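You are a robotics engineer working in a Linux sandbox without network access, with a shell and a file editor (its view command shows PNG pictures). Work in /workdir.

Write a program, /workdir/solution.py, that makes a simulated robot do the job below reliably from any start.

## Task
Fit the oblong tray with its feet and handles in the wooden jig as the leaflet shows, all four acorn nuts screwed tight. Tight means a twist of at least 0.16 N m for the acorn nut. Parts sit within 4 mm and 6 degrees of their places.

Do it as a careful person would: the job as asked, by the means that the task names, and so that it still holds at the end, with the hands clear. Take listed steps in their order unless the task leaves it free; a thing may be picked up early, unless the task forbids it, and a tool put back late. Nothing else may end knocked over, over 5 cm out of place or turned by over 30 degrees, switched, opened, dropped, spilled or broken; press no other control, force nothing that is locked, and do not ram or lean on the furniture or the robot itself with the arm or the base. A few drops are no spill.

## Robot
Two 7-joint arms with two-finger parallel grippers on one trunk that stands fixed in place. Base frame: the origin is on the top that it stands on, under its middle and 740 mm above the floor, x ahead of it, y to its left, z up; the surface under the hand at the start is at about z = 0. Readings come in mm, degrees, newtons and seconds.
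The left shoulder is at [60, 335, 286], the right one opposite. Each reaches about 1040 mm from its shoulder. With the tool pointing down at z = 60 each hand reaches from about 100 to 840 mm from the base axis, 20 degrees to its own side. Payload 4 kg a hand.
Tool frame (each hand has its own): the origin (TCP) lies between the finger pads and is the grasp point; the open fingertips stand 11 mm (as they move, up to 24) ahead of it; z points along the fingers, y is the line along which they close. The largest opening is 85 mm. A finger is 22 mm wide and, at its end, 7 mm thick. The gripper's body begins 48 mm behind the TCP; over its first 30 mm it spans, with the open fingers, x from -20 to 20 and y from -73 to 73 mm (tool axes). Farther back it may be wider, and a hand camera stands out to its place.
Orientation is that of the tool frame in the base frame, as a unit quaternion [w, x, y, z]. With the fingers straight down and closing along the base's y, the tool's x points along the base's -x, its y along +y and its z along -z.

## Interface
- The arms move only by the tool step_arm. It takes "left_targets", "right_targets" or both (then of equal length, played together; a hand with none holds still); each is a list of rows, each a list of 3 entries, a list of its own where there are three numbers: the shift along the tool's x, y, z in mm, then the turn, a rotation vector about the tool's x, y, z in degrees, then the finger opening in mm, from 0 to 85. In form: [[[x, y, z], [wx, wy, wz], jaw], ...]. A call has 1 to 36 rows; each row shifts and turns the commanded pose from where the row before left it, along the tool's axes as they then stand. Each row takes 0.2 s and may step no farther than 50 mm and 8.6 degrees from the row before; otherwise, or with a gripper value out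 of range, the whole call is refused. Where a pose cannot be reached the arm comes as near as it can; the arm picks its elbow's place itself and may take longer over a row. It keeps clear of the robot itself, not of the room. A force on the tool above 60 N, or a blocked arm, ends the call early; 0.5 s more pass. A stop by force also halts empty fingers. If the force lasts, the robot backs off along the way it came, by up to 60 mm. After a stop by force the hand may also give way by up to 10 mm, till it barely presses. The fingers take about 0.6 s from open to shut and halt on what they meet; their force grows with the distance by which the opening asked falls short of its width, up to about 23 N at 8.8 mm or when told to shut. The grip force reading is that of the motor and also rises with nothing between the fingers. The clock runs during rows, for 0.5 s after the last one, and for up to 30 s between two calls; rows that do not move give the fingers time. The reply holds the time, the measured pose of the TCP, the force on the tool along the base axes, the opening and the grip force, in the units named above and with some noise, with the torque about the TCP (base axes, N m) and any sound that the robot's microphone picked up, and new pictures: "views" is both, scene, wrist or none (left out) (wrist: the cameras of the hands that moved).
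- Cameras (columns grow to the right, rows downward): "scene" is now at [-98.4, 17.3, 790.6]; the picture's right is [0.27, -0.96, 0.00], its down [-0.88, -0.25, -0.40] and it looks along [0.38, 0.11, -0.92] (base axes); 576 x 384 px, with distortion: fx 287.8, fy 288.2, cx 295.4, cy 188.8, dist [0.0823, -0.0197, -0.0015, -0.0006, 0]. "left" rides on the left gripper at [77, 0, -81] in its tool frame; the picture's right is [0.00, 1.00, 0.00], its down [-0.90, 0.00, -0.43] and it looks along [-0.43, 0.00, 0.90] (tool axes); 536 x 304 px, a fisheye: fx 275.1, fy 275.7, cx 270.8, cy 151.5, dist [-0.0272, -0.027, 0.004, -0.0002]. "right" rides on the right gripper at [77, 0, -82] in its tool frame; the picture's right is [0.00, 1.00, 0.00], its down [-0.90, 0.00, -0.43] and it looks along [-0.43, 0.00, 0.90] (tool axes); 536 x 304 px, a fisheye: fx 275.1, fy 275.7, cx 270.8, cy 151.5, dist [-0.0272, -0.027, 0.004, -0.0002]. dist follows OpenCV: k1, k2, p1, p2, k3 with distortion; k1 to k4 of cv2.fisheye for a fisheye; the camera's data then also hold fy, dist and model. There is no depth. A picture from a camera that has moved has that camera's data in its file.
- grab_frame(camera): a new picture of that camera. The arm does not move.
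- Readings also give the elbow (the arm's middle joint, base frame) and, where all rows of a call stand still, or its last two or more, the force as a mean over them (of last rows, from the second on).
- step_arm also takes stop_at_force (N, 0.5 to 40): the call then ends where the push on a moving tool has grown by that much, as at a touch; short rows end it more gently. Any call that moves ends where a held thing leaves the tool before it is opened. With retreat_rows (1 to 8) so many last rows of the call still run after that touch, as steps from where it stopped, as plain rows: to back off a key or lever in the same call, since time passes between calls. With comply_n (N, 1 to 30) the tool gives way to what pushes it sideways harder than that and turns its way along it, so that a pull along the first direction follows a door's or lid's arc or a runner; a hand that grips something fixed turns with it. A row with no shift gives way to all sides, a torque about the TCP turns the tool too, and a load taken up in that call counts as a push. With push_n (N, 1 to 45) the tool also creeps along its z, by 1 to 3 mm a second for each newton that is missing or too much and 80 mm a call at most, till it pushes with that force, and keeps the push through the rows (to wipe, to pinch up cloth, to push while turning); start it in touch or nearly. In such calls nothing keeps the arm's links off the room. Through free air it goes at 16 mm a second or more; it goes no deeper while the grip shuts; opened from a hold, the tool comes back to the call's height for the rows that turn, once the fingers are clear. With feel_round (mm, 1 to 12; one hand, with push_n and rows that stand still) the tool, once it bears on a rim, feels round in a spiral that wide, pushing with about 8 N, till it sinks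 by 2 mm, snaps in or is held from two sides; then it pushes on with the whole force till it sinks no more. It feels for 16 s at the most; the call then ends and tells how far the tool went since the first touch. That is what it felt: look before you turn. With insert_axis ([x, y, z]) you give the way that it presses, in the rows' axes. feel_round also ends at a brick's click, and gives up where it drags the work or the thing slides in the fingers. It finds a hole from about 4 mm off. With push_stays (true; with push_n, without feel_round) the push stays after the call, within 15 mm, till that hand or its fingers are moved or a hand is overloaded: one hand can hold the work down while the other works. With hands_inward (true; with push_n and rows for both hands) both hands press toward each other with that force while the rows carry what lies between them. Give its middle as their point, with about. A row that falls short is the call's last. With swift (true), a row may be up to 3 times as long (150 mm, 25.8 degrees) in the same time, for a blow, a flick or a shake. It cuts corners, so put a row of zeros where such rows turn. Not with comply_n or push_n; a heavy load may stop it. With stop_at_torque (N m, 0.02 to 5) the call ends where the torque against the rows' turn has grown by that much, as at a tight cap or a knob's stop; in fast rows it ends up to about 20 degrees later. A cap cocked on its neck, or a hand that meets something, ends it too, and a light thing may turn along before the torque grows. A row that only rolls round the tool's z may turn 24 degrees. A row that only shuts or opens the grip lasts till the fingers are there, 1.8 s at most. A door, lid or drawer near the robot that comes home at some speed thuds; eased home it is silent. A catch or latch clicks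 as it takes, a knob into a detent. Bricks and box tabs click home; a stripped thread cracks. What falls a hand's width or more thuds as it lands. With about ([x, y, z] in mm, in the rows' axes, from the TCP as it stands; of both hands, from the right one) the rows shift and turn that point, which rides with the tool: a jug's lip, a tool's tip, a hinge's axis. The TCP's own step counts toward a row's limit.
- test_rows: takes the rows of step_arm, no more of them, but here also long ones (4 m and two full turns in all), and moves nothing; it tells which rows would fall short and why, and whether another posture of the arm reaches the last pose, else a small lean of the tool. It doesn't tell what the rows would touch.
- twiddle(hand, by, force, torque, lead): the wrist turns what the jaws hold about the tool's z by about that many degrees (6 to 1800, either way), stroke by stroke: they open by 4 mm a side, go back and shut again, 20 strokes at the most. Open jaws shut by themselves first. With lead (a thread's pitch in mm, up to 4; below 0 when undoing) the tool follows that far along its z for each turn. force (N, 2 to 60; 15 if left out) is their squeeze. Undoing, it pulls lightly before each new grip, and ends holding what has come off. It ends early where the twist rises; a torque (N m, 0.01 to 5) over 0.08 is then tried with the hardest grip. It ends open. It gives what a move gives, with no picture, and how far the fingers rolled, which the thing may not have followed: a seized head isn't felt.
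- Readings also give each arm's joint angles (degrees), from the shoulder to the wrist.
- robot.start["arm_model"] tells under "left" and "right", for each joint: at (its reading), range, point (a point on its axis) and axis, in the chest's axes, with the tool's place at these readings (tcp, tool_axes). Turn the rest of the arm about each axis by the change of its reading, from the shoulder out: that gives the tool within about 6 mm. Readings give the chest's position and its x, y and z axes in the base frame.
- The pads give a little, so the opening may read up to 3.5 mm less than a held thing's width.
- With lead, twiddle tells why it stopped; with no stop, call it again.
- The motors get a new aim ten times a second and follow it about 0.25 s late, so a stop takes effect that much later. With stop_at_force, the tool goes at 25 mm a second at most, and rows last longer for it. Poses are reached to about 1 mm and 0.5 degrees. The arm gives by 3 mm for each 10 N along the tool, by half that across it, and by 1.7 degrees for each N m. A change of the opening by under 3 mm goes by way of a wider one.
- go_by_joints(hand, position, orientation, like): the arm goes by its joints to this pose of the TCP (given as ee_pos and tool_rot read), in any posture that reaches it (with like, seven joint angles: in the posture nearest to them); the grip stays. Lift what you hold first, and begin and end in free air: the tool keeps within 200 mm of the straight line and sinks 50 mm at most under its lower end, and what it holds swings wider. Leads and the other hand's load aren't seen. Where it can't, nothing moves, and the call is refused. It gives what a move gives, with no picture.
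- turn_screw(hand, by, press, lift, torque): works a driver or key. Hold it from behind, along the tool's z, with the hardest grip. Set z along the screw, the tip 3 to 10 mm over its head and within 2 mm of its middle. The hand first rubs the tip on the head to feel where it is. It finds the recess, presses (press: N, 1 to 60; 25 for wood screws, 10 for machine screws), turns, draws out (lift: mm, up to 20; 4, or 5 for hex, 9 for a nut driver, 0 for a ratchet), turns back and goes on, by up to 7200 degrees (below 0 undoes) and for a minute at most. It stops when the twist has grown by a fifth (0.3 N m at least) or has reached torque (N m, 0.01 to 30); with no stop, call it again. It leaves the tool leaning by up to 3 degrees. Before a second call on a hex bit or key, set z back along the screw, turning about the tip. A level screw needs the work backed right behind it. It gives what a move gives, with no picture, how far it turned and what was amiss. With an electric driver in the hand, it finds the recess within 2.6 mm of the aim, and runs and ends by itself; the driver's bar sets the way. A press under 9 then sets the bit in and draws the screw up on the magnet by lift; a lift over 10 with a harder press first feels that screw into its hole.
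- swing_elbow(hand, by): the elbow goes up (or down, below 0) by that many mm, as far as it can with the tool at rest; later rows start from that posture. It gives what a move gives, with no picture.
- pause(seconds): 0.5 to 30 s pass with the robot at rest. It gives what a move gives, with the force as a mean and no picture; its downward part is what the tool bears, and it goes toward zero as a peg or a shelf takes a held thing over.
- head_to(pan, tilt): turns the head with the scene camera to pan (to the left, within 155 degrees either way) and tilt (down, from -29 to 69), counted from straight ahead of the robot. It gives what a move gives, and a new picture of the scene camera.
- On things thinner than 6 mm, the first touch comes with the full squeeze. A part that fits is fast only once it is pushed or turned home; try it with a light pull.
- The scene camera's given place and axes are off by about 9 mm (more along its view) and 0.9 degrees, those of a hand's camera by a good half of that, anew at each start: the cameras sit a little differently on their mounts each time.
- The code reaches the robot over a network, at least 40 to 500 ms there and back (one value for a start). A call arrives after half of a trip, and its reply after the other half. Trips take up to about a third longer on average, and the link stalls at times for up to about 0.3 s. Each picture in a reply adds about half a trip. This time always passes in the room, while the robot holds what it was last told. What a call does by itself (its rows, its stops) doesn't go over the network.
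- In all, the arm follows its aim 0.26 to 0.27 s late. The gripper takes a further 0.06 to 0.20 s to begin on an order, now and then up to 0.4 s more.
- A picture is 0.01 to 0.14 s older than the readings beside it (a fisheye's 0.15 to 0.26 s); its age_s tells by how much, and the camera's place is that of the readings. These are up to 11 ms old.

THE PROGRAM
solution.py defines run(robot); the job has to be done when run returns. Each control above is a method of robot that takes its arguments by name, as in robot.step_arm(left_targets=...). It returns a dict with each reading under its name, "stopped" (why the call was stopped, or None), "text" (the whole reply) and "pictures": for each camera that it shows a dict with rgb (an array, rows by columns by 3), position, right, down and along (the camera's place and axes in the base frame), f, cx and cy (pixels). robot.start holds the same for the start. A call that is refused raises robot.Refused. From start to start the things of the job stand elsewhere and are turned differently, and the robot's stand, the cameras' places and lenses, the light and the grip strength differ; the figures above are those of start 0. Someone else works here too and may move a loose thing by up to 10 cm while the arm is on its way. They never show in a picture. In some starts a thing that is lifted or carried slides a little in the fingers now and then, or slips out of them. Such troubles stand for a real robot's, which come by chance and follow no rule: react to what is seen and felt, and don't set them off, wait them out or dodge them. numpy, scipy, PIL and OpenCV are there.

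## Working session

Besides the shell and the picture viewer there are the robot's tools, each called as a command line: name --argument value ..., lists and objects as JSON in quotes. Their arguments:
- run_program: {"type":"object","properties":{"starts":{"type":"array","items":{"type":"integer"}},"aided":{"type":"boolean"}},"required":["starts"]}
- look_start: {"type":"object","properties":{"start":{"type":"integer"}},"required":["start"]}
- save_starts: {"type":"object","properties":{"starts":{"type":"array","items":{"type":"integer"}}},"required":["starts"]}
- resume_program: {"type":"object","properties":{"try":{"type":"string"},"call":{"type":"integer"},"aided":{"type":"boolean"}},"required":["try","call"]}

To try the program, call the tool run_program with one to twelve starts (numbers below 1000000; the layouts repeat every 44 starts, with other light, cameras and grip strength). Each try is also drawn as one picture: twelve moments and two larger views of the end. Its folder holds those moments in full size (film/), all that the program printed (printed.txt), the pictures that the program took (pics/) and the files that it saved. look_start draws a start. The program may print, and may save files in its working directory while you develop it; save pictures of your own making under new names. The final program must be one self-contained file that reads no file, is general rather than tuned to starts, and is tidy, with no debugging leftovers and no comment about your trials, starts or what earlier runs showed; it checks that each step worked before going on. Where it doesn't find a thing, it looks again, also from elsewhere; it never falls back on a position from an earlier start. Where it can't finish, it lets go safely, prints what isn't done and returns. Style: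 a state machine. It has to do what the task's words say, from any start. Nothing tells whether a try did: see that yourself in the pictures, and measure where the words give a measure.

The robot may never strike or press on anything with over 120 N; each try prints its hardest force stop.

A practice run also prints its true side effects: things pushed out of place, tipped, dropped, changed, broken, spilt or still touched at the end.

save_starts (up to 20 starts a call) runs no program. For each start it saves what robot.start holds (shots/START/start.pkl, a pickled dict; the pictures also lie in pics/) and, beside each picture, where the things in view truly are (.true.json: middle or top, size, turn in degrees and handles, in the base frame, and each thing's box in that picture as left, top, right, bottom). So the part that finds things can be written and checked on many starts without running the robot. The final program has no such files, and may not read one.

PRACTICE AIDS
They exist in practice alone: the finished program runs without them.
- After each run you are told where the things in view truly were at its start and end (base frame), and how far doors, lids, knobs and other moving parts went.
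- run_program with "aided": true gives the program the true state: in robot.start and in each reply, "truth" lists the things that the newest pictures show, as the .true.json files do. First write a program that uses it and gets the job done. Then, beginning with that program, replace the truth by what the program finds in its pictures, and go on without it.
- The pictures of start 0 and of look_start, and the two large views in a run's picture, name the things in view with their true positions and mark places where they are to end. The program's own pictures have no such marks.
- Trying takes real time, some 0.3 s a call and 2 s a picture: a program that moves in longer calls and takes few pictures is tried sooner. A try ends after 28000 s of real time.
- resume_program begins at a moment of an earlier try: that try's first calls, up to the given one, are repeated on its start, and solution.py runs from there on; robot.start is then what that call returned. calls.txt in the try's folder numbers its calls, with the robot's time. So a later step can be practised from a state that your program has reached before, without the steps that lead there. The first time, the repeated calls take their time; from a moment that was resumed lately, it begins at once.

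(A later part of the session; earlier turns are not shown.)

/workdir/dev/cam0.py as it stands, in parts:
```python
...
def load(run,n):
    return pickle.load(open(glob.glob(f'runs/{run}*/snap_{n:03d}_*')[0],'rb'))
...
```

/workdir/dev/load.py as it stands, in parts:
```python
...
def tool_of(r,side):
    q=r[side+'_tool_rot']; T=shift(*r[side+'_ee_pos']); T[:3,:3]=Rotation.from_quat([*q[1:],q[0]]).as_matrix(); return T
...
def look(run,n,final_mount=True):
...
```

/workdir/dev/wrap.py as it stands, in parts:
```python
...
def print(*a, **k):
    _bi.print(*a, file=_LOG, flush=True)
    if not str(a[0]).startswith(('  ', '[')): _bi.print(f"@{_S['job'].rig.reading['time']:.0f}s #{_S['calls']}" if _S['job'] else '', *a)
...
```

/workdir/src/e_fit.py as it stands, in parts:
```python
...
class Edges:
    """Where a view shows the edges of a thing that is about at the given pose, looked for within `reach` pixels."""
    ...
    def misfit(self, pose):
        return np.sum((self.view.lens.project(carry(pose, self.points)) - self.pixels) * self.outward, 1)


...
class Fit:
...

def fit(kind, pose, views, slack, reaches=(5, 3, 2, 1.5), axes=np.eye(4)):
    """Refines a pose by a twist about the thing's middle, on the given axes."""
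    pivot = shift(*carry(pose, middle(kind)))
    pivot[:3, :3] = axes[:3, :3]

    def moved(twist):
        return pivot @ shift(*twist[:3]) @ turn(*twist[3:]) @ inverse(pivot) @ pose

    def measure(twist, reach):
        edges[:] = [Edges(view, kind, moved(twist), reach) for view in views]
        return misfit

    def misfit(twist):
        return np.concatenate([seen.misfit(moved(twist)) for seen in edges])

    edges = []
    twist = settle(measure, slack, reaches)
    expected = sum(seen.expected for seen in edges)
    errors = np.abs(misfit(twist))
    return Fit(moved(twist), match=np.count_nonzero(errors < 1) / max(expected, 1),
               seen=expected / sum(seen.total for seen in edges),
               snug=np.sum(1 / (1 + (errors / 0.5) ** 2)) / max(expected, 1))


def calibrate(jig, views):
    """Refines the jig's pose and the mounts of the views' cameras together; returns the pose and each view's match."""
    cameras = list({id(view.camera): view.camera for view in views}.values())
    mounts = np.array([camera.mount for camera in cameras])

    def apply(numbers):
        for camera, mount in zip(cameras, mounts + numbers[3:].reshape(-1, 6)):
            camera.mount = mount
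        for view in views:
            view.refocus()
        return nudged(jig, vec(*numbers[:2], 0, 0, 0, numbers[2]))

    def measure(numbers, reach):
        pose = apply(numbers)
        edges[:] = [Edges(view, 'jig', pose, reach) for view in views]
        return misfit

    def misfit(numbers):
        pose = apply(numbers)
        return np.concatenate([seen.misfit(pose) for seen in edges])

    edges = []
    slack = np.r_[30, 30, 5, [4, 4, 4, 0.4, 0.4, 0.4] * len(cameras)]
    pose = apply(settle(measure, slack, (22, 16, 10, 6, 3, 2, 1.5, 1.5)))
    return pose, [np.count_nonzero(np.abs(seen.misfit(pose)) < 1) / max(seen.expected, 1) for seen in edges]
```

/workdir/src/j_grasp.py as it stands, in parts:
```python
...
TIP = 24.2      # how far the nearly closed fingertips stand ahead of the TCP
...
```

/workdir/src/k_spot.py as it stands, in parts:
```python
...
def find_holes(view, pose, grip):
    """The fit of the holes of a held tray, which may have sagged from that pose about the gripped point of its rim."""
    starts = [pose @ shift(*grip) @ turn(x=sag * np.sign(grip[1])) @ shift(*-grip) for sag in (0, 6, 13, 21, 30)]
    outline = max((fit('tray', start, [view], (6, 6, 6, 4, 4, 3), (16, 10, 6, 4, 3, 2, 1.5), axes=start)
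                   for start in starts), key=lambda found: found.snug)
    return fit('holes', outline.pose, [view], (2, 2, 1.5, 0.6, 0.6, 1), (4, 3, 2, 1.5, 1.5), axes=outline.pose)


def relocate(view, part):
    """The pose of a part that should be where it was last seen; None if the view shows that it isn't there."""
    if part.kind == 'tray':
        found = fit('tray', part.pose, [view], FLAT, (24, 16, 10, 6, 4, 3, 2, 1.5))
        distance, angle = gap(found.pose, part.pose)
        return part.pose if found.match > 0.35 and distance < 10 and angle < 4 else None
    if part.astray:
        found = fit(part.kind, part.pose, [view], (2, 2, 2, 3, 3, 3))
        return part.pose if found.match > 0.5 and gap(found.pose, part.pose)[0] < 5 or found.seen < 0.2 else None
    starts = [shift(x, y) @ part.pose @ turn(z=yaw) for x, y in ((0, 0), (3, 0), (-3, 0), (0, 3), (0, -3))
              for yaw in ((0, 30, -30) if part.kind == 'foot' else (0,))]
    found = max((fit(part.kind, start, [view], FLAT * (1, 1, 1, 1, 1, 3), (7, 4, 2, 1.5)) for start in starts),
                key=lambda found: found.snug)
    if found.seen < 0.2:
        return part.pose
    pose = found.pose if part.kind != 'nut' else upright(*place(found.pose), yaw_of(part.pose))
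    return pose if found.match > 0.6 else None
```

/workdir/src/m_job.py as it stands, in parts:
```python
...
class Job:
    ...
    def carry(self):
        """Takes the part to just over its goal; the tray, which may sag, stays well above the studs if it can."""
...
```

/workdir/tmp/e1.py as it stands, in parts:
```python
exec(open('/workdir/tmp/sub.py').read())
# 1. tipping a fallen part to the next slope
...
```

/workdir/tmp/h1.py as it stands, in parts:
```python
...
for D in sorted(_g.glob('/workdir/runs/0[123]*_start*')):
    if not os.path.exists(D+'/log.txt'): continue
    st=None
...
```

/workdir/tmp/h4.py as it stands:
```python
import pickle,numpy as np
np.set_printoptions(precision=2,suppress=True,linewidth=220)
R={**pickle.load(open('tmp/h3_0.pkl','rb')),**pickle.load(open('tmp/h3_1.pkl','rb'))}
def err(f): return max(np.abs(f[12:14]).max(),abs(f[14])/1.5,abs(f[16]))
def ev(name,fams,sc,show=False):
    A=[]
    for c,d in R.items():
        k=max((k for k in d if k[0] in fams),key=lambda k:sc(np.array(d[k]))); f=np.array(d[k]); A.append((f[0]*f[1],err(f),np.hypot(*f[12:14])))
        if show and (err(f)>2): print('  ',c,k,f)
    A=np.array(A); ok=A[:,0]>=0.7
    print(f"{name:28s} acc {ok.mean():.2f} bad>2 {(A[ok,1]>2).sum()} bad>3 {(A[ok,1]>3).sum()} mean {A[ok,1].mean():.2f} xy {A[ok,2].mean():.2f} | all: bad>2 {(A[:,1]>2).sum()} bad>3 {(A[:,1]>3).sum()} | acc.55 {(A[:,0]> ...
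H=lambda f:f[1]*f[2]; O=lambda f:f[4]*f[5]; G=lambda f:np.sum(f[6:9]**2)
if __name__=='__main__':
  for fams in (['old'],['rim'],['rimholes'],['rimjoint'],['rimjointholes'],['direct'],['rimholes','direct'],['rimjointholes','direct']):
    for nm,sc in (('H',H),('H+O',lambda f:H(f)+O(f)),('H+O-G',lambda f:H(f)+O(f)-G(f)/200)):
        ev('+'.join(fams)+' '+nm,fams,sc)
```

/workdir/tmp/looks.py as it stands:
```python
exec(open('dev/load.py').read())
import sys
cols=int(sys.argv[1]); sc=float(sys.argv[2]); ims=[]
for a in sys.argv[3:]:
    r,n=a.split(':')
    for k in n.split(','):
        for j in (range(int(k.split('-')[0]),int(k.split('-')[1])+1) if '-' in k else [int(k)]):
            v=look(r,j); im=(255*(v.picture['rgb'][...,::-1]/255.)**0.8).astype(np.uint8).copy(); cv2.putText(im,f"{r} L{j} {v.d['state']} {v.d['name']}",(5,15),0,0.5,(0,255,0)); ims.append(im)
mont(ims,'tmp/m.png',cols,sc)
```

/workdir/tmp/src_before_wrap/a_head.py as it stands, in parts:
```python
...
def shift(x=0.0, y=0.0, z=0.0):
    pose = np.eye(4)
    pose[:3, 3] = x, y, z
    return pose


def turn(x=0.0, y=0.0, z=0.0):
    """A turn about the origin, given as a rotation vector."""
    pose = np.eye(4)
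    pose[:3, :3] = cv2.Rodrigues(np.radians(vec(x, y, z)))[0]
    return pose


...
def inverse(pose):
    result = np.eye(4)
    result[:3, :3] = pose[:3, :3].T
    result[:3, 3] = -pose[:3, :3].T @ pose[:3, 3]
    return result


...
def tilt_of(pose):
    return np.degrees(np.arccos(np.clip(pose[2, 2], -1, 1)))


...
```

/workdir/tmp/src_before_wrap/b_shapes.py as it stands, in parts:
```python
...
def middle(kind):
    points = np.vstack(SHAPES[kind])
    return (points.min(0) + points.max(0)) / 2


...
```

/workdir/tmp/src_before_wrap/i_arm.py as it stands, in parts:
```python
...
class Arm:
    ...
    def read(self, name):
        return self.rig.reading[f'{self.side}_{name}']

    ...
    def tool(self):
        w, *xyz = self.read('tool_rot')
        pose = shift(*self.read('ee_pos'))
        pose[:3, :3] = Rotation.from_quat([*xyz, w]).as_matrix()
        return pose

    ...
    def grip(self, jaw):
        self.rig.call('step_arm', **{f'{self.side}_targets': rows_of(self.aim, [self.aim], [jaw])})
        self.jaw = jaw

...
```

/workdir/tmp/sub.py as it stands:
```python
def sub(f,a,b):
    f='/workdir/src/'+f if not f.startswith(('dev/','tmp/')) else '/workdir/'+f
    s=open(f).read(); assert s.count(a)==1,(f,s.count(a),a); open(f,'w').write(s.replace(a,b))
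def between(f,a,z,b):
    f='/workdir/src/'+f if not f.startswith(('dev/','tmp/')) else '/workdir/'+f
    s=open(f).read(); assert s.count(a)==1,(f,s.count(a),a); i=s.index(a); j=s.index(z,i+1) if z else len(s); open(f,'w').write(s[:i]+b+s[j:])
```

```bash
cd /workdir && cat > tmp/h5.py <<'E'
exec(open('tmp/h4.py').read().split("if __name__")[0])
for fams in (['rimjointholes','direct'],['old','direct'],['old','rimjointholes'],['old','rimjointholes','direct'],['old','rimholes','direct'],['old','rimjointholes','direct','rimjoint']):
    for w in (1,2,3):
      for g in (1e9,200,80):
        ev('+'.join(f[:4]+f[-1] for f in fams)+f' w{w} g{g:.0f}'[:9],fams,lambda f:H(f)+w*O(f)-G(f)/g)
ev('x',['old','rimjointholes','direct'],lambda f:H(f)+2*O(f)-G(f)/200,True)
E
python3 tmp/h5.py
```

```text
rimjs+diret w1 g1000         acc 0.76 bad>2 4 bad>3 1 mean 0.99 xy 1.04 | all: bad>2 24 bad>3 11 | acc.55 0.93 bad>3 3
rimjs+diret w1 g200          acc 0.76 bad>2 4 bad>3 1 mean 0.99 xy 1.04 | all: bad>2 24 bad>3 11 | acc.55 0.93 bad>3 3
rimjs+diret w1 g80           acc 0.77 bad>2 6 bad>3 2 mean 1.02 xy 1.04 | all: bad>2 27 bad>3 14 | acc.55 0.94 bad>3 7
rimjs+diret w2 g1000         acc 0.74 bad>2 3 bad>3 1 mean 0.99 xy 1.04 | all: bad>2 24 bad>3 11 | acc.55 0.92 bad>3 3
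rimjs+diret w2 g200          acc 0.75 bad>2 3 bad>3 1 mean 0.98 xy 1.03 | all: bad>2 23 bad>3 11 | acc.55 0.93 bad>3 3
rimjs+diret w2 g80           acc 0.75 bad>2 4 bad>3 1 mean 0.99 xy 1.03 | all: bad>2 26 bad>3 12 | acc.55 0.93 bad>3 3
rimjs+diret w3 g1000         acc 0.73 bad>2 2 bad>3 1 mean 0.98 xy 1.03 | all: bad>2 23 bad>3 10 | acc.55 0.91 bad>3 2
rimjs+diret w3 g200          acc 0.73 bad>2 2 bad>3 1 mean 0.98 xy 1.03 | all: bad>2 23 bad>3 10 | acc.55 0.91 bad>3 2
rimjs+diret w3 g80           acc 0.74 bad>2 2 bad>3 1 mean 0.98 xy 1.03 | all: bad>2 24 bad>3 11 | acc.55 0.91 bad>3 3
oldd+diret w1 g1000          acc 0.85 bad>2 6 bad>3 3 mean 1.03 xy 1.04 | all: bad>2 15 bad>3 7 | acc.55 0.97 bad>3 5
oldd+diret w1 g200           acc 0.84 bad>2 4 bad>3 2 mean 1.00 xy 1.03 | all: bad>2 17 bad>3 9 | acc.55 0.96 bad>3 5
oldd+diret w1 g80            acc 0.81 bad>2 5 bad>3 3 mean 1.05 xy 1.06 | all: bad>2 26 bad>3 17 | acc.55 0.94 bad>3 9
oldd+diret w2 g1000          acc 0.84 bad>2 5 bad>3 2 mean 1.03 xy 1.04 | all: bad>2 15 bad>3 6 | acc.55 0.97 bad>3 4
oldd+diret w2 g200           acc 0.83 bad>2 4 bad>3 2 mean 1.01 xy 1.04 | all: bad>2 16 bad>3 8 | acc.55 0.96 bad>3 5
oldd+diret w2 g80            acc 0.81 bad>2 4 bad>3 2 mean 1.03 xy 1.06 | all: bad>2 23 bad>3 15 | acc.55 0.94 bad>3 6
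oldd+diret w3 g1000          acc 0.83 bad>2 5 bad>3 2 mean 1.02 xy 1.03 | all: bad>2 16 bad>3 6 | acc.55 0.96 bad>3 3
oldd+diret w3 g200           acc 0.82 bad>2 4 bad>3 2 mean 1.01 xy 1.03 | all: bad>2 16 bad>3 8 | acc.55 0.96 bad>3 5
oldd+diret w3 g80            acc 0.81 bad>2 4 bad>3 2 mean 1.03 xy 1.07 | all: bad>2 21 bad>3 13 | acc.55 0.95 bad>3 7
oldd+rimjs w1 g1000          acc 0.80 bad>2 2 bad>3 1 mean 0.96 xy 1.01 | all: bad>2 17 bad>3 11 | acc.55 0.94 bad>3 4
oldd+rimjs w1 g200           acc 0.78 bad>2 2 bad>3 2 mean 0.97 xy 1.02 | all: bad>2 20 bad>3 14 | acc.55 0.93 bad>3 4
oldd+rimjs w1 g80            acc 0.75 bad>2 3 bad>3 2 mean 0.99 xy 1.04 | all: bad>2 29 bad>3 21 | acc.55 0.90 bad>3 6
oldd+rimjs w2 g1000          acc 0.78 bad>2 1 bad>3 0 mean 0.95 xy 1.01 | all: bad>2 15 bad>3 8 | acc.55 0.93 bad>3 1
oldd+rimjs w2 g200           acc 0.76 bad>2 2 bad>3 2 mean 0.97 xy 1.03 | all: bad>2 19 bad>3 13 | acc.55 0.92 bad>3 2
oldd+rimjs w2 g80            acc 0.74 bad>2 3 bad>3 2 mean 0.99 xy 1.04 | all: bad>2 28 bad>3 19 | acc.55 0.90 bad>3 3
oldd+rimjs w3 g1000          acc 0.77 bad>2 1 bad>3 0 mean 0.95 xy 1.00 | all: bad>2 17 bad>3 8 | acc.55 0.93 bad>3 0
oldd+rimjs w3 g200           acc 0.75 bad>2 1 bad>3 1 mean 0.96 xy 1.02 | all: bad>2 20 bad>3 13 | acc.55 0.92 bad>3 1
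oldd+rimjs w3 g80            acc 0.73 bad>2 1 bad>3 1 mean 0.97 xy 1.03 | all: bad>2 28 bad>3 19 | acc.55 0.90 bad>3 3
oldd+rimjs+diret w1 g1000    acc 0.83 bad>2 4 bad>3 1 mean 0.98 xy 1.02 | all: bad>2 13 bad>3 4 | acc.55 0.96 bad>3 2
oldd+rimjs+diret w1 g200     acc 0.81 bad>2 4 bad>3 2 mean 0.98 xy 1.03 | all: bad>2 16 bad>3 6 | acc.55 0.95 bad>3 3
oldd+rimjs+diret w1 g80      acc 0.79 bad>2 6 bad>3 3 mean 1.03 xy 1.05 | all: bad>2 24 bad>3 13 | acc.55 0.94 bad>3 7
oldd+rimjs+diret w2 g1000    acc 0.80 bad>2 3 bad>3 0 mean 0.97 xy 1.02 | all: bad>2 11 bad>3 1 | acc.55 0.96 bad>3 0
oldd+rimjs+diret w2 g200     acc 0.79 bad>2 4 bad>3 2 mean 0.99 xy 1.03 | all: bad>2 15 bad>3 5 | acc.55 0.95 bad>3 2
oldd+rimjs+diret w2 g80      acc 0.76 bad>2 5 bad>3 2 mean 1.00 xy 1.04 | all: bad>2 24 bad>3 11 | acc.55 0.93 bad>3 3
oldd+rimjs+diret w3 g1000    acc 0.79 bad>2 2 bad>3 0 mean 0.96 xy 1.01 | all: bad>2 12 bad>3 1 | acc.55 0.95 bad>3 0
oldd+rimjs+diret w3 g200     acc 0.77 bad>2 2 bad>3 1 mean 0.97 xy 1.02 | all: bad>2 15 bad>3 5 | acc.55 0.94 bad>3 1
oldd+rimjs+diret w3 g80      acc 0.75 bad>2 2 bad>3 1 mean 0.97 xy 1.03 | all: bad>2 23 bad>3 11 | acc.55 0.92 bad>3 3
oldd+rimhs+diret w1 g1000    acc 0.84 bad>2 4 bad>3 1 mean 0.98 xy 1.03 | all: bad>2 9 bad>3 3 | acc.55 0.96 bad>3 1
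oldd+rimhs+diret w1 g200     acc 0.83 bad>2 3 bad>3 1 mean 0.97 xy 1.03 | all: bad>2 14 bad>3 7 | acc.55 0.94 bad>3 3
oldd+rimhs+diret w1 g80      acc 0.79 bad>2 5 bad>3 3 mean 1.02 xy 1.04 | all: bad>2 25 bad>3 18 | acc.55 0.91 bad>3 6
oldd+rimhs+diret w2 g1000    acc 0.82 bad>2 4 bad>3 1 mean 1.00 xy 1.03 | all: bad>2 11 bad>3 2 | acc.55 0.95 bad>3 1
oldd+rimhs+diret w2 g200     acc 0.81 bad>2 3 bad>3 1 mean 0.98 xy 1.03 | all: bad>2 14 bad>3 6 | acc.55 0.94 bad>3 3
oldd+rimhs+diret w2 g80      acc 0.78 bad>2 4 bad>3 2 mean 1.00 xy 1.03 | all: bad>2 23 bad>3 15 | acc.55 0.91 bad>3 4
oldd+rimhs+diret w3 g1000    acc 0.81 bad>2 4 bad>3 1 mean 1.00 xy 1.02 | all: bad>2 12 bad>3 2 | acc.55 0.94 bad>3 1
oldd+rimhs+diret w3 g200     acc 0.80 bad>2 3 bad>3 1 mean 0.98 xy 1.03 | all: bad>2 14 bad>3 6 | acc.55 0.93 bad>3 3
oldd+rimhs+diret w3 g80      acc 0.78 bad>2 3 bad>3 1 mean 0.99 xy 1.04 | all: bad>2 21 bad>3 13 | acc.55 0.91 bad>3 3
oldd+rimjs+diret+rimjt w1 g1000 acc 0.80 bad>2 6 bad>3 1 mean 0.98 xy 1.02 | all: bad>2 16 bad>3 4 | acc.55 0.96 bad>3 2
oldd+rimjs+diret+rimjt w1 g200 acc 0.78 bad>2 5 bad>3 2 mean 0.99 xy 1.04 | all: bad>2 18 bad>3 6 | acc.55 0.94 bad>3 3
oldd+rimjs+diret+rimjt w1 g80 acc 0.77 bad>2 7 bad>3 3 mean 1.04 xy 1.06 | all: bad>2 26 bad>3 13 | acc.55 0.94 bad>3 6
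oldd+rimjs+diret+rimjt w2 g1000 acc 0.70 bad>2 5 bad>3 0 mean 1.00 xy 1.05 | all: bad>2 14 bad>3 4 | acc.55 0.91 bad>3 0
oldd+rimjs+diret+rimjt w2 g200 acc 0.70 bad>2 6 bad>3 2 mean 1.02 xy 1.07 | all: bad>2 18 bad>3 7 | acc.55 0.91 bad>3 2
oldd+rimjs+diret+rimjt w2 g80 acc 0.68 bad>2 7 bad>3 1 mean 1.02 xy 1.07 | all: bad>2 29 bad>3 15 | acc.55 0.88 bad>3 4
oldd+rimjs+diret+rimjt w3 g1000 acc 0.67 bad>2 4 bad>3 0 mean 1.01 xy 1.05 | all: bad>2 15 bad>3 5 | acc.55 0.89 bad>3 0
oldd+rimjs+diret+rimjt w3 g200 acc 0.66 bad>2 3 bad>3 0 mean 0.99 xy 1.05 | all: bad>2 19 bad>3 10 | acc.55 0.87 bad>3 2
oldd+rimjs+diret+rimjt w3 g80 acc 0.64 bad>2 3 bad>3 0 mean 1.00 xy 1.06 | all: bad>2 25 bad>3 14 | acc.55 0.86 bad>3 2
   ('030_start15', 86) ('direct', 0) [ 1.    0.87  0.8   0.84  0.56  0.69 -0.15  0.04  0.05  0.37  0.02  0.04  0.26 -2.07 -0.06  0.55  0.15]
   ('033_start53', 55) ('rimjointholes', 0) [ 0.44  0.79  0.34  0.5   0.67  0.39 -0.95 -0.96 -1.43 -0.2  -0.32 -1.42  1.47 -7.27 -0.4   0.48 -8.81]
   ('033_start53', 57) ('rimjointholes', 0) [ 0.31  0.8   0.22  0.54  0.69  0.39 -1.4  -1.79 -1.45 -0.35 -0.39 -1.55  1.69 -8.88 -0.85  0.59 -9.03]
   ('036_start67', 55) ('rimjointholes', 0) [ 0.72  0.56  0.49  0.67  0.77  0.44 -0.01 -0.91 -1.28 -4.    1.03 -0.11  2.35  0.49 -1.87 -0.31  0.16]
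   ('037_start96', 49) ('direct', 1) [ 0.81  0.7   0.59  0.53  0.61  0.31  0.19 -0.83  0.23  2.7   0.12  0.24  2.08  2.74 -0.14  0.35  0.74]
   ('037_start97', 61) ('old', 3) [ 0.75  0.95  0.51  0.26  0.74  0.21 -1.7  -2.05 -1.51  6.23 -2.13  0.14  1.23  3.23 -5.78 -0.99 -2.58]
   ('031_start13', 63) ('rimjointholes', 0) [ 0.77  1.    0.49  0.5   0.53  0.36 -0.79 -5.75 -1.2   4.56  0.29  0.49  0.79  2.94  5.06  0.69  4.04]
   ('031_start24', 162) ('rimjointholes', 1) [ 0.62  1.    0.5   0.65  0.64  0.46 -1.71 -3.48 -1.39  8.48  1.62 -0.51 -2.87 -0.17  3.18  0.76  2.03]
   ('033_start53', 54) ('rimjointholes', 1) [ 0.69  0.8   0.56  0.66  0.62  0.56  0.15 -0.83  0.64  1.05  0.28  0.03  1.67 -0.09 -3.    0.11 -0.16]
   ('033_start53', 56) ('direct', 0) [ 0.91  0.8   0.7   0.63  0.63  0.39 -0.22 -0.07  0.09  0.08  0.1  -0.02  0.64 -1.8  -1.4  -0.15 -2.81]
   ('037_start93', 48) ('rimjointholes', 1) [ 0.5   1.    0.36  0.64  0.83  0.45  1.79 -0.61 -1.46  0.15  1.09  0.26  4.57  0.31 -0.2  -0.65 -7.14]
   ('037_start94', 81) ('rimjointholes', 0) [ 0.79  0.78  0.57  0.68  0.87  0.48  0.53 -2.45 -2.92  3.22  1.12  0.36  1.33 -1.07 -1.85  0.63  2.4 ]
   ('037_start96', 48) ('direct', 1) [ 0.81  0.7   0.58  0.5   0.63  0.33  0.21 -0.91  0.28  2.63  0.1   0.24  2.1   2.65  0.02  0.35  0.67]
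   ('037_start99', 49) ('direct', 0) [ 0.42  0.55  0.34  0.52  0.78  0.34 -0.16 -0.84  0.36 -1.11  0.04  0.   -0.05  0.27 -4.5   0.09 -2.82]
   ('037_start99', 51) ('direct', 0) [ 0.46  0.56  0.31  0.45  0.77  0.33 -0.16 -0.87  0.46 -1.32  0.04 -0.   -0.06  0.24 -4.05  0.09 -2.61]
x                            acc 0.79 bad>2 4 bad>3 2 mean 0.99 xy 1.03 | all: bad>2 15 bad>3 5 | acc.55 0.95 bad>3 2
```

```bash
cd /workdir && grep -n "axes=" src/*.py && python3 - <<'E'
exec(open('/workdir/tmp/sub.py').read())
sub('e_fit.py','''def fit(kind, pose, views, slack, reaches=(5, 3, 2, 1.5), axes=np.eye(4)):
    """Refines a pose by a twist about the thing's middle, on the given axes."""
    pivot = shift(*carry(pose, middle(kind)))
''','''def fit(kind, pose, views, slack, reaches=(5, 3, 2, 1.5), axes=np.eye(4), about=None):
    """Refines a pose by a twist on the given axes, about the thing's middle or another point of it."""
    pivot = shift(*carry(pose, middle(kind) if about is None else about))
''')
sub('e_fit.py','''def calibrate(jig, views):''','''def support(view, kind, pose):
    """How well a view bears out all the edges of a thing at that pose, from 0 to 1."""
    edges = Edges(view, kind, pose, 1.5)
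    return np.sum(1 / (1 + (edges.misfit(pose) / 0.5) ** 2)) / edges.total


def calibrate(jig, views):''')
s=open('/workdir/src/k_spot.py').read()
a=s.index('    starts = [pose @ shift(*grip)'); b=s.index('def relocate(')
s=s[:a]+'''    fits = []
    for sag in (0, 5, 13, 21, 30):
        start = pose @ shift(*grip) @ turn(x=sag * np.sign(grip[1])) @ shift(*-grip)
        slid = fit('tray', start, [view], (6, 6, 6, 4, 4, 3), (16, 10, 6, 4, 3, 2, 1.5), start).pose
        swung = fit('tray', start, [view], (0.4, 0.4, 0.4, 1, 0.3, 0.3), (12, 8, 5, 3, 2, 1.5), start, grip).pose
        fits.append(fit('holes', slid, [view], (2, 2, 1.5, 0.6, 0.6, 1), (4, 3, 2, 1.5, 1.5), slid))
        fits += [fit('holes', rough, [view], (0.6, 0.6, 0.6, 0.6, 0.3, 0.3), (6, 6, 4, 3, 2, 1.5, 1.5), rough, grip)
                 for rough in (start, swung)]
    return max(fits, key=lambda found: support(view, 'holes', found.pose) + 1.5 * support(view, 'tray', found.pose))


'''+s[b:]
open('/workdir/src/k_spot.py','w').write(s)
E
cat > tmp/h6.py <<'E'
exec(open('dev/load.py').read())
import sys
res=[]
for r,n in pickle.load(open('tmp/holes_cases.pkl','rb'))[int(sys.argv[1])::2]:
    v=look(r,n); (side,(kind,lp)),=v.d['load'].items(); tool=tool_of(v.d['last'],side); held=tool@lp
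    t=[t for t in v.truth if 'oblong' in t['name']][0]
    t0=time.process_time(); f=find_holes(v,held,carry(inverse(lp),(0,0,TIP-5))); t0=time.process_time()-t0
    c=carry(f.pose,middle('tray'))-t['centre']; e=max(np.abs(c[:2]).max(),abs(tilt_of(f.pose)-t['tilt']),abs(c[2])/1.5)
    res.append((f.match*f.seen,e,t0))
    if e>2: print(r,n,f"T{t['tilt']} m{f.match:.2f} s{f.seen:.2f} e{c} t{tilt_of(f.pose)-t['tilt']:.1f}")
R=np.array(res); ok=R[:,0]>=.7
print('acc',ok.mean(),'bad2',(R[ok,1]>2).sum(),'bad3',(R[ok,1]>3).sum(),'all bad2',(R[:,1]>2).sum(),'bad3',(R[:,1]>3).sum(),'mean',R[ok,1].mean(),'cpu',R[:,2].mean())
E
export OMP_NUM_THREADS=1 OPENBLAS_NUM_THREADS=1; python3 tmp/h6.py 0 & python3 tmp/h6.py 1; wait
```

```text
src/e_fit.py:121:def fit(kind, pose, views, slack, reaches=(5, 3, 2, 1.5), axes=np.eye(4)):
src/k_spot.py:273:    outline = max((fit('tray', start, [view], (6, 6, 6, 4, 4, 3), (16, 10, 6, 4, 3, 2, 1.5), axes=start)
src/k_spot.py:275:    return fit('holes', outline.pose, [view], (2, 2, 1.5, 0.6, 0.6, 1), (4, 3, 2, 1.5, 1.5), axes=outline.pose)
src/m_job.py:359:        found = max((fit(arm.load.kind, shift(z=-drop) @ pose, [view], (1, 0.4, 5, 0.5, 2, 4), axes=level)
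033_start53 56 T3 m0.89 s0.80 e[ 0.73 -1.86 -1.3 ] t-2.7
036_start67 56 T4 m0.48 s1.00 e[ 2.5   0.67 -2.02] t-1.4
037_start96 48 T2 m0.79 s0.66 e[2.56 2.69 0.57] t-0.1
037_start99 49 T4 m0.83 s0.56 e[ 3.54 -1.14 -4.8 ] t0.4
037_start99 51 T4 m0.70 s0.70 e[ 5.37 -1.32 -4.97] t2.7
acc 0.8059701492537313 bad2 1 bad3 0 all bad2 5 bad3 2 mean 0.979515954649847 cpu 0.4357766589776119
030_start15 86 T0 m1.00 s0.87 e[ 0.28 -2.01  0.08] t0.2
033_start29 59 T4 m0.64 s1.00 e[-0.51 -2.97 -5.54] t-0.7
033_start53 55 T9 m0.83 s0.80 e[ 0.51 -1.53 -0.86] t-2.3
035_start56 13 T4 m0.92 s0.83 e[-0.31 -1.62 -0.29] t4.7
036_start73 45 T5 m0.48 s1.00 e[ 1.94  1.08 -9.17] t-4.1
037_start95 62 T0 m0.69 s0.92 e[-0.31 -0.1  -4.  ] t2.5
037_start96 49 T2 m0.88 s0.77 e[5.2  2.59 0.47] t9.3
037_start97 61 T9 m0.76 s0.95 e[ 1.03  0.89 -3.54] t-2.1
037_start98 40 T5 m0.86 s1.00 e[ 1.72 -0.68 -2.19] t2.0
acc 0.8296296296296296 bad2 4 bad3 1 all bad2 9 bad3 4 mean 0.9805710186303628 cpu 0.446405784103704
```

```bash
cd /workdir && python3 tmp/looks.py 3 1.0 037_start96:66,69,70,73,74,77,78,79,84; sed -n '393,399p;416,422p;444,449p' runs/037_start96/calls.txt | cut -c1-250
```

```text
393 658.3 s grab_frame
394 659.4 s step_arm
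395 661.7 s step_arm
396 663.9 s step_arm
397 665.6 s step_arm
398 667.2 s step_arm
399 669.6 s step_arm
416 695.8 s grab_frame
417 696.9 s step_arm
418 699.2 s step_arm
419 701.2 s step_arm
420 702.6 s step_arm
421 704.0 s step_arm
422 706.3 s step_arm
444 754.2 s grab_frame
445 755.3 s step_arm
446 757.7 s step_arm
447 759.3 s step_arm
448 760.4 s step_arm
449 762.8 s step_arm
```

View /workdir/tmp/m.png

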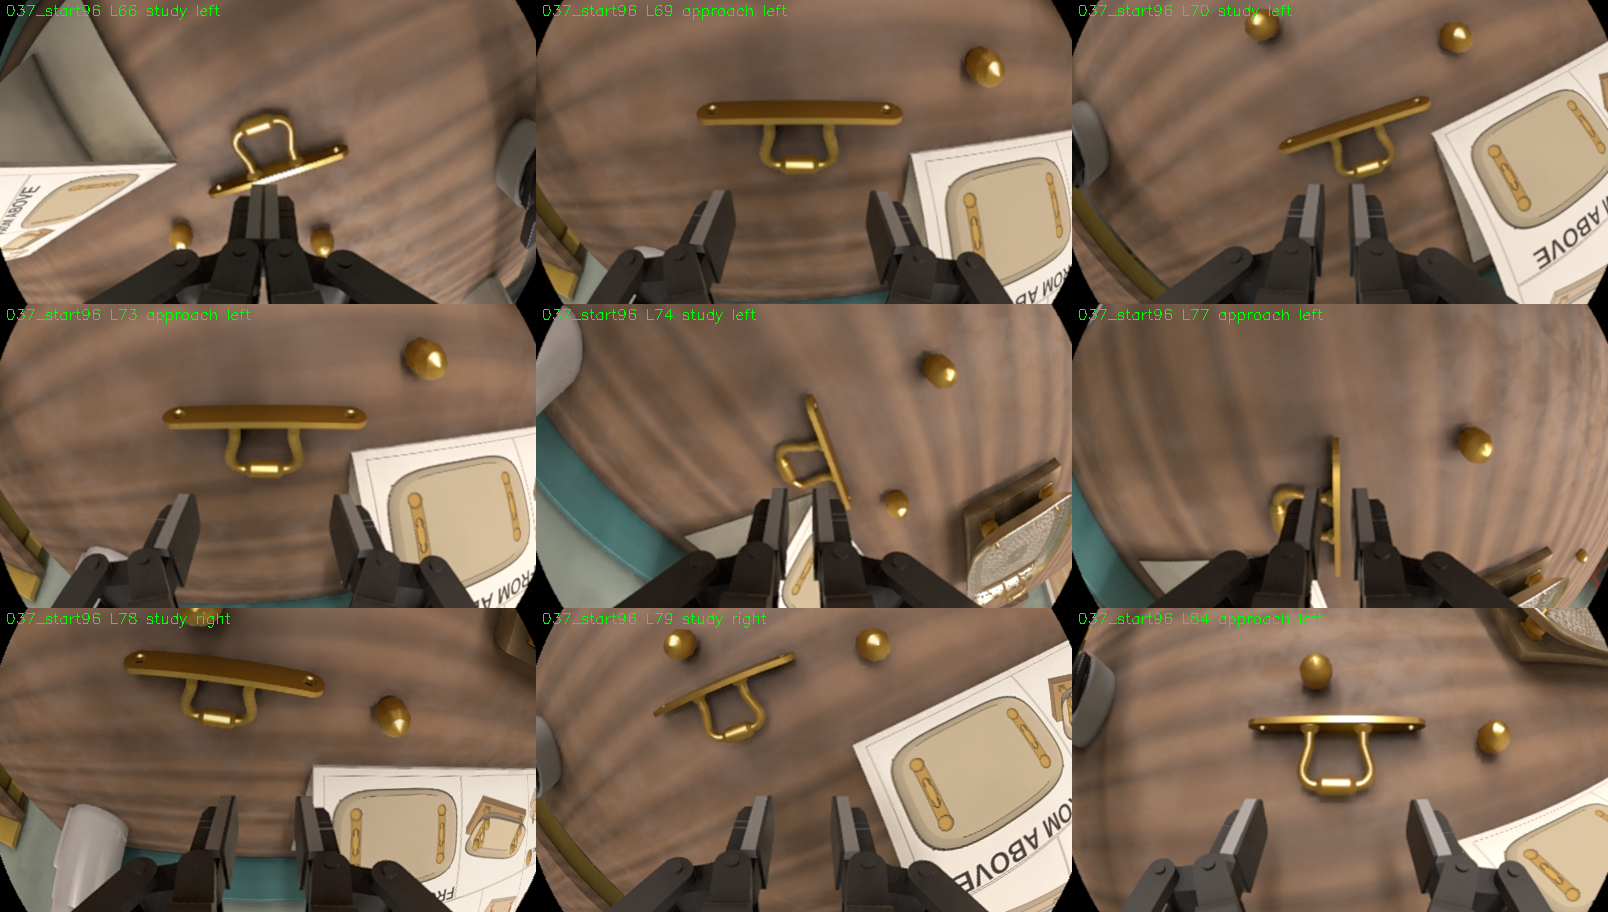

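```bash
cd /workdir && for f in runs/03[3-7]*/log.txt; do awk -v f=$f '/plan .*-> None/{p=$0} /^\[.*\] grasp/{g=p; p=""} /^\[.*\] carry/{if(g!=""&&g!~/t0.0\) q/)print f,"OK",g; g=""} /^[a-z]/{if(g!=""&&g!~/t0.0\) q/)print f,"FAIL",$0,g; g=""}' $f; done | sed -E 's/ +/ /g; s/runs\///; s/\/log.txt//; s/goal.*//' | awk '{print}' | sort -k2,2 -k4,4 | cut -c1-190
```

```text
034_start52 FAIL the fingers have missed the foot plan foot (388.4 161.5 11.4 y-152.0 t90.0) q1.00 -> None: left cost 0.7 skew 0.0 
037_start96 FAIL the fingers have met something beside the handle plan handle (309.3 -161.5 10.2 y79.5 t95.5) q1.00 -> None: left RESCUE w3 cost 1.9 skew 1.3 
037_start96 FAIL the fingers have missed the handle plan handle (272.9 -146.6 10.2 y79.9 t95.5) q1.00 -> None: left RESCUE w50 cost 1.4 skew 1.0 
037_start96 FAIL the fingers have missed the handle plan handle (291.9 -153.9 10.2 y79.4 t95.5) q1.00 -> None: left RESCUE w50 cost 1.3 skew 1.0 
033_start56 FAIL the tray is not where it was plan tray (338.8 4.0 52.1 y95.4 t4.6) q1.00 -> None: left cost 4.8 skew 0.2 
033_start56 FAIL the tray is not where it was plan tray (339.5 4.8 53.1 y95.5 t4.7) q1.00 -> None: left cost 4.5 skew 0.2 
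033_start29 OK plan foot (227.7 65.8 11.4 y-154.2 t90.0) q1.00 -> None: left cost 4.1 skew 0.7 
033_start29 OK plan foot (453.3 1.0 11.4 y-175.3 t90.0) q1.00 -> None: right cost 1.3 skew 0.7 
033_start55 OK plan foot (290.8 -123.6 11.4 y56.4 t90.0) q1.00 -> None: left cost 0.5 skew 0.0 
033_start58 OK plan foot (270.9 100.5 27.9 y21.3 t89.2) q1.00 -> None: right cost 1.9 skew 0.7 
033_start58 OK plan foot (346.3 -257.8 11.4 y-18.6 t90.0) q1.00 -> None: right cost 0.7 skew 0.0 
033_start61 OK plan foot (228.2 54.7 19.1 y-91.0 t51.2) q1.00 -> None: right cost 0.7 skew 0.0 
033_start61 OK plan foot (431.7 -271.9 11.4 y-88.3 t90.0) q1.00 -> None: right cost 0.9 skew 0.0 
033_start62 OK plan foot (259.8 -67.1 9.6 y112.8 t88.9) q1.00 -> None: right RESCUE w22 cost 1.9 skew 1.0 
033_start62 OK plan foot (330.9 -135.0 11.4 y-178.6 t90.0) q1.00 -> None: left cost 0.3 skew 0.0 
034_start52 OK plan foot (360.5 213.9 11.4 y-158.8 t90.0) q1.00 -> None: right cost 0.4 skew 0.0 
034_start52 OK plan foot (680.6 -86.5 11.4 y163.4 t90.0) q1.00 -> None: right RESCUE w47 cost 2.0 skew 1.3 
034_start54 OK plan foot (505.1 -167.0 11.4 y-2.7 t90.0) q1.00 -> None: right cost 1.9 skew 0.7 
034_start54 OK plan foot (598.4 50.0 11.4 y-0.9 t90.0) q1.00 -> None: left RESCUE w22 cost 0.5 skew 0.3 
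034_start56 OK plan foot (229.5 -485.1 11.4 y-170.9 t90.0) q1.00 -> None: right RESCUE w22 cost 0.9 skew 0.6 
034_start56 OK plan foot (231.0 -484.9 11.4 y-172.4 t90.0) q1.00 -> None: right RESCUE w22 cost 1.7 skew 0.3 
034_start56 OK plan foot (231.9 -483.7 11.4 y-172.5 t90.0) q1.00 -> None: right RESCUE w47 cost 0.8 skew 0.6 
034_start56 OK plan foot (275.2 -101.6 14.3 y3.0 t19.0) q1.00 -> None: right cost 0.6 skew 0.2 
034_start56 OK plan foot (277.0 -103.2 29.4 y-95.0 t90.0) q1.00 -> None: left cost 1.9 skew 0.7 
034_start56 OK plan foot (280.9 -97.1 27.0 y-171.2 t88.9) q1.00 -> None: left RESCUE w47 cost 0.6 skew 0.3 
034_start56 OK plan foot (285.6 -44.3 29.4 y-134.6 t90.0) q1.00 -> None: left cost 3.0 skew 1.8 
034_start56 OK plan foot (381.8 -99.4 19.2 y-89.9 t54.5) q1.00 -> None: right cost 0.7 skew 0.0 
034_start56 OK plan foot (383.9 101.9 28.7 y178.0 t91.1) q1.00 -> None: left cost 0.4 skew 0.0 
034_start56 OK plan foot (454.7 -221.6 11.4 y-90.0 t90.0) q1.00 -> None: right cost 1.0 skew 0.0 
034_start56 OK plan foot (461.0 -206.3 10.9 y43.4 t92.5) q1.00 -> None: right cost 0.7 skew 0.0 
034_start56 OK plan foot (470.6 -207.8 11.4 y-105.0 t90.0) q1.00 -> None: right cost 0.6 skew 0.0 
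034_start56 OK plan foot (518.7 222.3 11.4 y-159.0 t90.0) q1.00 -> None: right cost 0.5 skew 0.0 
034_start57 OK plan foot (215.4 12.7 11.4 y-108.4 t90.0) q1.00 -> None: left cost 1.1 skew 0.7 
034_start57 OK plan foot (285.3 44.4 11.4 y32.2 t90.0) q1.00 -> None: left cost 0.4 skew 0.0 
034_start57 OK plan foot (286.0 74.2 11.4 y39.8 t90.0) q1.00 -> None: left cost 0.9 skew 0.0 
034_start57 OK plan foot (387.5 -146.4 11.4 y-61.3 t90.0) q1.00 -> None: left RESCUE w47 cost 0.4 skew 0.3 
034_start57 OK plan foot (387.5 -148.0 11.4 y-62.8 t90.0) q1.00 -> None: left RESCUE w47 cost 1.1 skew 0.6 
034_start57 OK plan foot (387.8 -147.7 9.7 y18.9 t89.2) q1.00 -> None: left RESCUE w47 cost 0.4 skew 0.3 
034_start57 OK plan foot (388.4 -148.6 11.4 y-63.1 t90.0) q1.00 -> None: left RESCUE w47 cost 0.7 skew 0.6 
034_start57 OK plan foot (389.5 -147.3 11.4 y-61.2 t90.0) q1.00 -> None: left RESCUE w22 cost 0.4 skew 0.3 
034_start57 OK plan foot (390.0 -145.5 11.4 y-62.5 t90.0) q1.00 -> None: left RESCUE w47 cost 0.6 skew 0.3 
034_start61 OK plan foot (342.5 -310.9 11.4 y-52.2 t90.0) q1.00 -> None: right cost 0.9 skew 0.0 
034_start61 OK plan foot (501.7 -351.5 11.4 y102.6 t90.0) q1.00 -> None: right cost 2.1 skew 0.7 
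034_start61 OK plan foot (512.5 -293.0 11.4 y58.9 t90.0) q1.00 -> None: right RESCUE w22 cost 1.0 skew 0.6 
034_start63 OK plan foot (316.7 -253.6 11.4 y124.8 t90.0) q1.00 -> None: right cost 0.5 skew 0.0 
036_start66 OK plan foot (451.0 -212.1 11.4 y149.6 t90.0) q1.00 -> None: right cost 0.5 skew 0.0 
036_start69 OK plan foot (293.9 -137.0 11.0 y-57.0 t92.6) q1.00 -> None: left cost 0.8 skew 0.0 
036_start69 OK plan foot (641.9 30.0 29.4 y65.1 t90.0) q1.00 -> None: left cost 0.6 skew 0.0 
036_start72 OK plan foot (483.3 -152.9 11.4 y-93.7 t90.0) q1.00 -> None: right cost 2.1 skew 0.7 
037_start94 OK plan foot (142.4 -65.9 11.4 y-49.9 t90.0) q1.00 -> None: left cost 0.9 skew 0.0 
034_start52 OK plan handle (607.3 88.8 60.1 y165.7 t13.9) q1.00 -> None: left cost 0.5 skew 0.1 
034_start57 OK plan handle (515.2 94.2 59.3 y13.4 t12.1) q1.00 -> None: left cost 0.3 skew 0.1 
034_start61 OK plan handle (461.2 -200.4 10.2 y153.9 t95.5) q1.00 -> None: NONE
034_start61 OK plan handle (461.2 -200.4 10.2 y153.9 t95.5) q1.00 -> None: NONE
034_start61 OK plan handle (461.2 -200.4 10.2 y153.9 t95.5) q1.00 -> None: NONE
034_start64 OK plan handle (541.1 -86.9 58.2 y177.6 t11.7) q1.00 -> None: right cost 0.3 skew 0.0 
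036_start90 OK plan handle (384.8 143.1 52.0 y82.2 t5.8) q1.00 -> None: left cost 0.5 skew 0.1 
037_start96 OK plan handle (280.2 -97.3 10.2 y78.4 t95.5) q1.00 -> None: left cost 2.9 skew 0.7 
033_start56 OK plan nut (226.2 218.5 19.2 y138.4 t119.0) q1.00 -> None: right RESCUE w24 cost 0.6 skew 0.3 
033_start56 OK plan nut (325.9 286.9 19.2 y133.5 t119.0) q1.00 -> None: right cost 4.5 skew 1.8 
034_start29 OK plan nut (484.4 53.7 49.1 y126.2 t50.0) q1.00 -> None: NONE
034_start29 OK plan nut (484.4 53.7 49.1 y126.2 t50.0) q1.00 -> None: NONE
034_start62 OK plan nut (327.1 -113.6 19.2 y-131.3 t119.0) q1.00 -> None: left RESCUE w24 cost 0.5 skew 0.3 
034_start62 OK plan nut (329.7 -113.8 19.2 y-126.5 t119.0) q1.00 -> None: left RESCUE w24 cost 0.5 skew 0.3 
034_start62 OK plan nut (330.2 -115.3 19.2 y-119.5 t119.0) q1.00 -> None: left RESCUE w24 cost 0.3 skew 0.3 
034_start62 OK plan nut (331.9 -115.1 17.6 y-110.2 t117.7) q1.00 -> None: right RESCUE w24 cost 0.8 skew 0.3 
034_start62 OK plan nut (427.5 -114.5 18.3 y-100.5 t122.4) q1.00 -> None: right RESCUE w24 cost 1.0 skew 0.3 
034_start62 OK plan nut (433.7 -118.1 19.2 y-80.5 t119.0) q1.00 -> None: left RESCUE w24 cost 1.1 skew 0.3 
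034_start62 OK plan nut (434.5 -115.7 19.2 y-78.3 t119.0) q1.00 -> None: right RESCUE w24 cost 0.4 skew 0.3 
034_start62 OK plan nut (435.6 -114.7 19.2 y-77.2 t119.0) q1.00 -> None: left RESCUE w24 cost 0.4 skew 0.3 
034_start62 OK plan nut (435.9 -117.2 19.2 y-76.6 t119.0) q1.00 -> None: right RESCUE w24 cost 0.4 skew 0.3 
034_start62 OK plan nut (456.8 -210.1 17.6 y-88.9 t116.9) q1.00 -> None: right RESCUE w24 cost 0.8 skew 0.3 
034_start62 OK plan nut (457.4 -211.7 19.2 y-119.8 t119.0) q1.00 -> None: right RESCUE w24 cost 0.6 skew 0.3 
034_start64 OK plan nut (429.8 148.5 9.3 y83.5 t83.4) q1.00 -> None: left cost 0.6 skew 0.0 
034_start64 OK plan nut (433.6 168.7 11.6 y103.9 t89.0) q1.00 -> None: left cost 0.8 skew 0.0 
036_start73 OK plan nut (399.2 -161.8 11.6 y-94.0 t89.0) q1.00 -> None: right RESCUE w26 cost 3.8 skew 3.2 
036_start88 OK plan nut (317.6 -193.9 8.4 y-169.1 t78.8) q1.00 -> None: left cost 2.0 skew 0.7 
036_start88 OK plan nut (415.7 -197.2 11.6 y-171.4 t89.0) q1.00 -> None: left cost 1.3 skew 0.7 
037_start99 OK plan nut (69.9 -140.8 11.6 y43.7 t89.0) q1.00 -> None: right cost 3.6 skew 0.0 
037_start99 OK plan nut (78.5 -132.3 11.6 y53.5 t89.0) q1.00 -> None: left cost 1.0 skew 0.0 
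033_start56 OK plan tray (339.7 4.7 53.4 y95.7 t4.3) q1.00 -> None: right cost 4.5 skew 0.6 
034_start56 OK plan tray (326.1 -0.5 40.5 y95.8 t3.3) q1.00 -> None: right cost 2.8 skew 0.2 
```

```bash
cd /workdir && cat dev/x_rescue.py; echo ------; cat dev/x_slip2.py; ls runs/037_start96/state_03[89]*
```

```text
# practice harness: force the makeshift holds
_R = dict(n=0)
_take1 = Job.take_on
def _take2(self, part, slot):
    rng = _H['rng'] or np.random.default_rng(1)
    if part.kind != 'tray' and not part.set_aside and _R['n'] < 3 and part.fallen and part.tries < 3:
        fams = list(makeshift_holds(part)); fam = fams[-1 if part.fallen and rng.random() < 0.75 else 0]
        places = self.motion.free_places(part.kind, part.centre, [part]); self.bench.doubt = -8
        t = self.motion.plan(part, [fam], places @ laid(part.kind, part.pose))
        if t:
            _R['n'] += 1; pk = part.pose @ t.grasp
            print(f"HARNESS rescue {part.kind} {_ps(part.pose)} w{t.holds.width} cost {t.cost:.1f} z {pk[:3, 2].round(2)} goal {_ps(t.goal)}")
            self.task = Task(part, None, t, self.rig.arms[SIDES.index(t.side)]); return True
        self.bench.doubt = 0
    return _take1(self, part, slot)
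Job.take_on = _take2
------
# practice harness: let go of carried parts at random moments, to test the recovery
_H = dict(rng=None, n=0)
_travel0 = Motion.travel
def _travel(self, arm, end, jaw=None):
    if _H['rng'] is None: _H['rng'] = np.random.default_rng(int(abs(self.bench.jig[0, 3]) * 1000) % 9973)
    rng = _H['rng']
    if arm.load and _S['state'] == 'carry' and _S['job'].task.slot and _H["n"] < 2 and rng.random() < {"tray": 0.12, "foot": 0.12, "handle": 0.45, "nut": 0.3}[arm.load.kind]:
        way = next((w for w, _ in itertools.islice(self.space(arm, as_it_is=True).ways(arm.joints, arm.aim, end, arm.width, arm.load), 4) if arm.manages(w)), None)
        if way:
            _H['n'] += 1; n = len(way); k = int(rng.integers(max(1, n - 4), n + 1) if rng.random() < 0.6 else rng.integers(1, n + 1))
            arm.play(way[:k]); kind = arm.load.kind; at = arm.tool @ arm.load.pose
            arm.grip(arm.width + (25 if kind == 'tray' else 10)); self.rig.call('pause', seconds=1.5); arm.grip(0)
            print(f'HARNESS drop {kind} at {_ps(at)} row {k}/{n} width {arm.width}')
            if not arm.holding: raise Mishap(f'the {kind} has slipped out of the fingers')
    return _travel0(self, arm, end, jaw)
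Motion.travel = _travel
runs/037_start96/state_0387_choose.pkl
runs/037_start96/state_0389_approach.pkl
runs/037_start96/state_0393_grasp.pkl
runs/037_start96/state_0397_recover.pkl
runs/037_start96/state_0399_choose.pkl
runs/037_start96/state_0399_study.pkl
runs/037_start96/state_0399_take_stock.pkl
```

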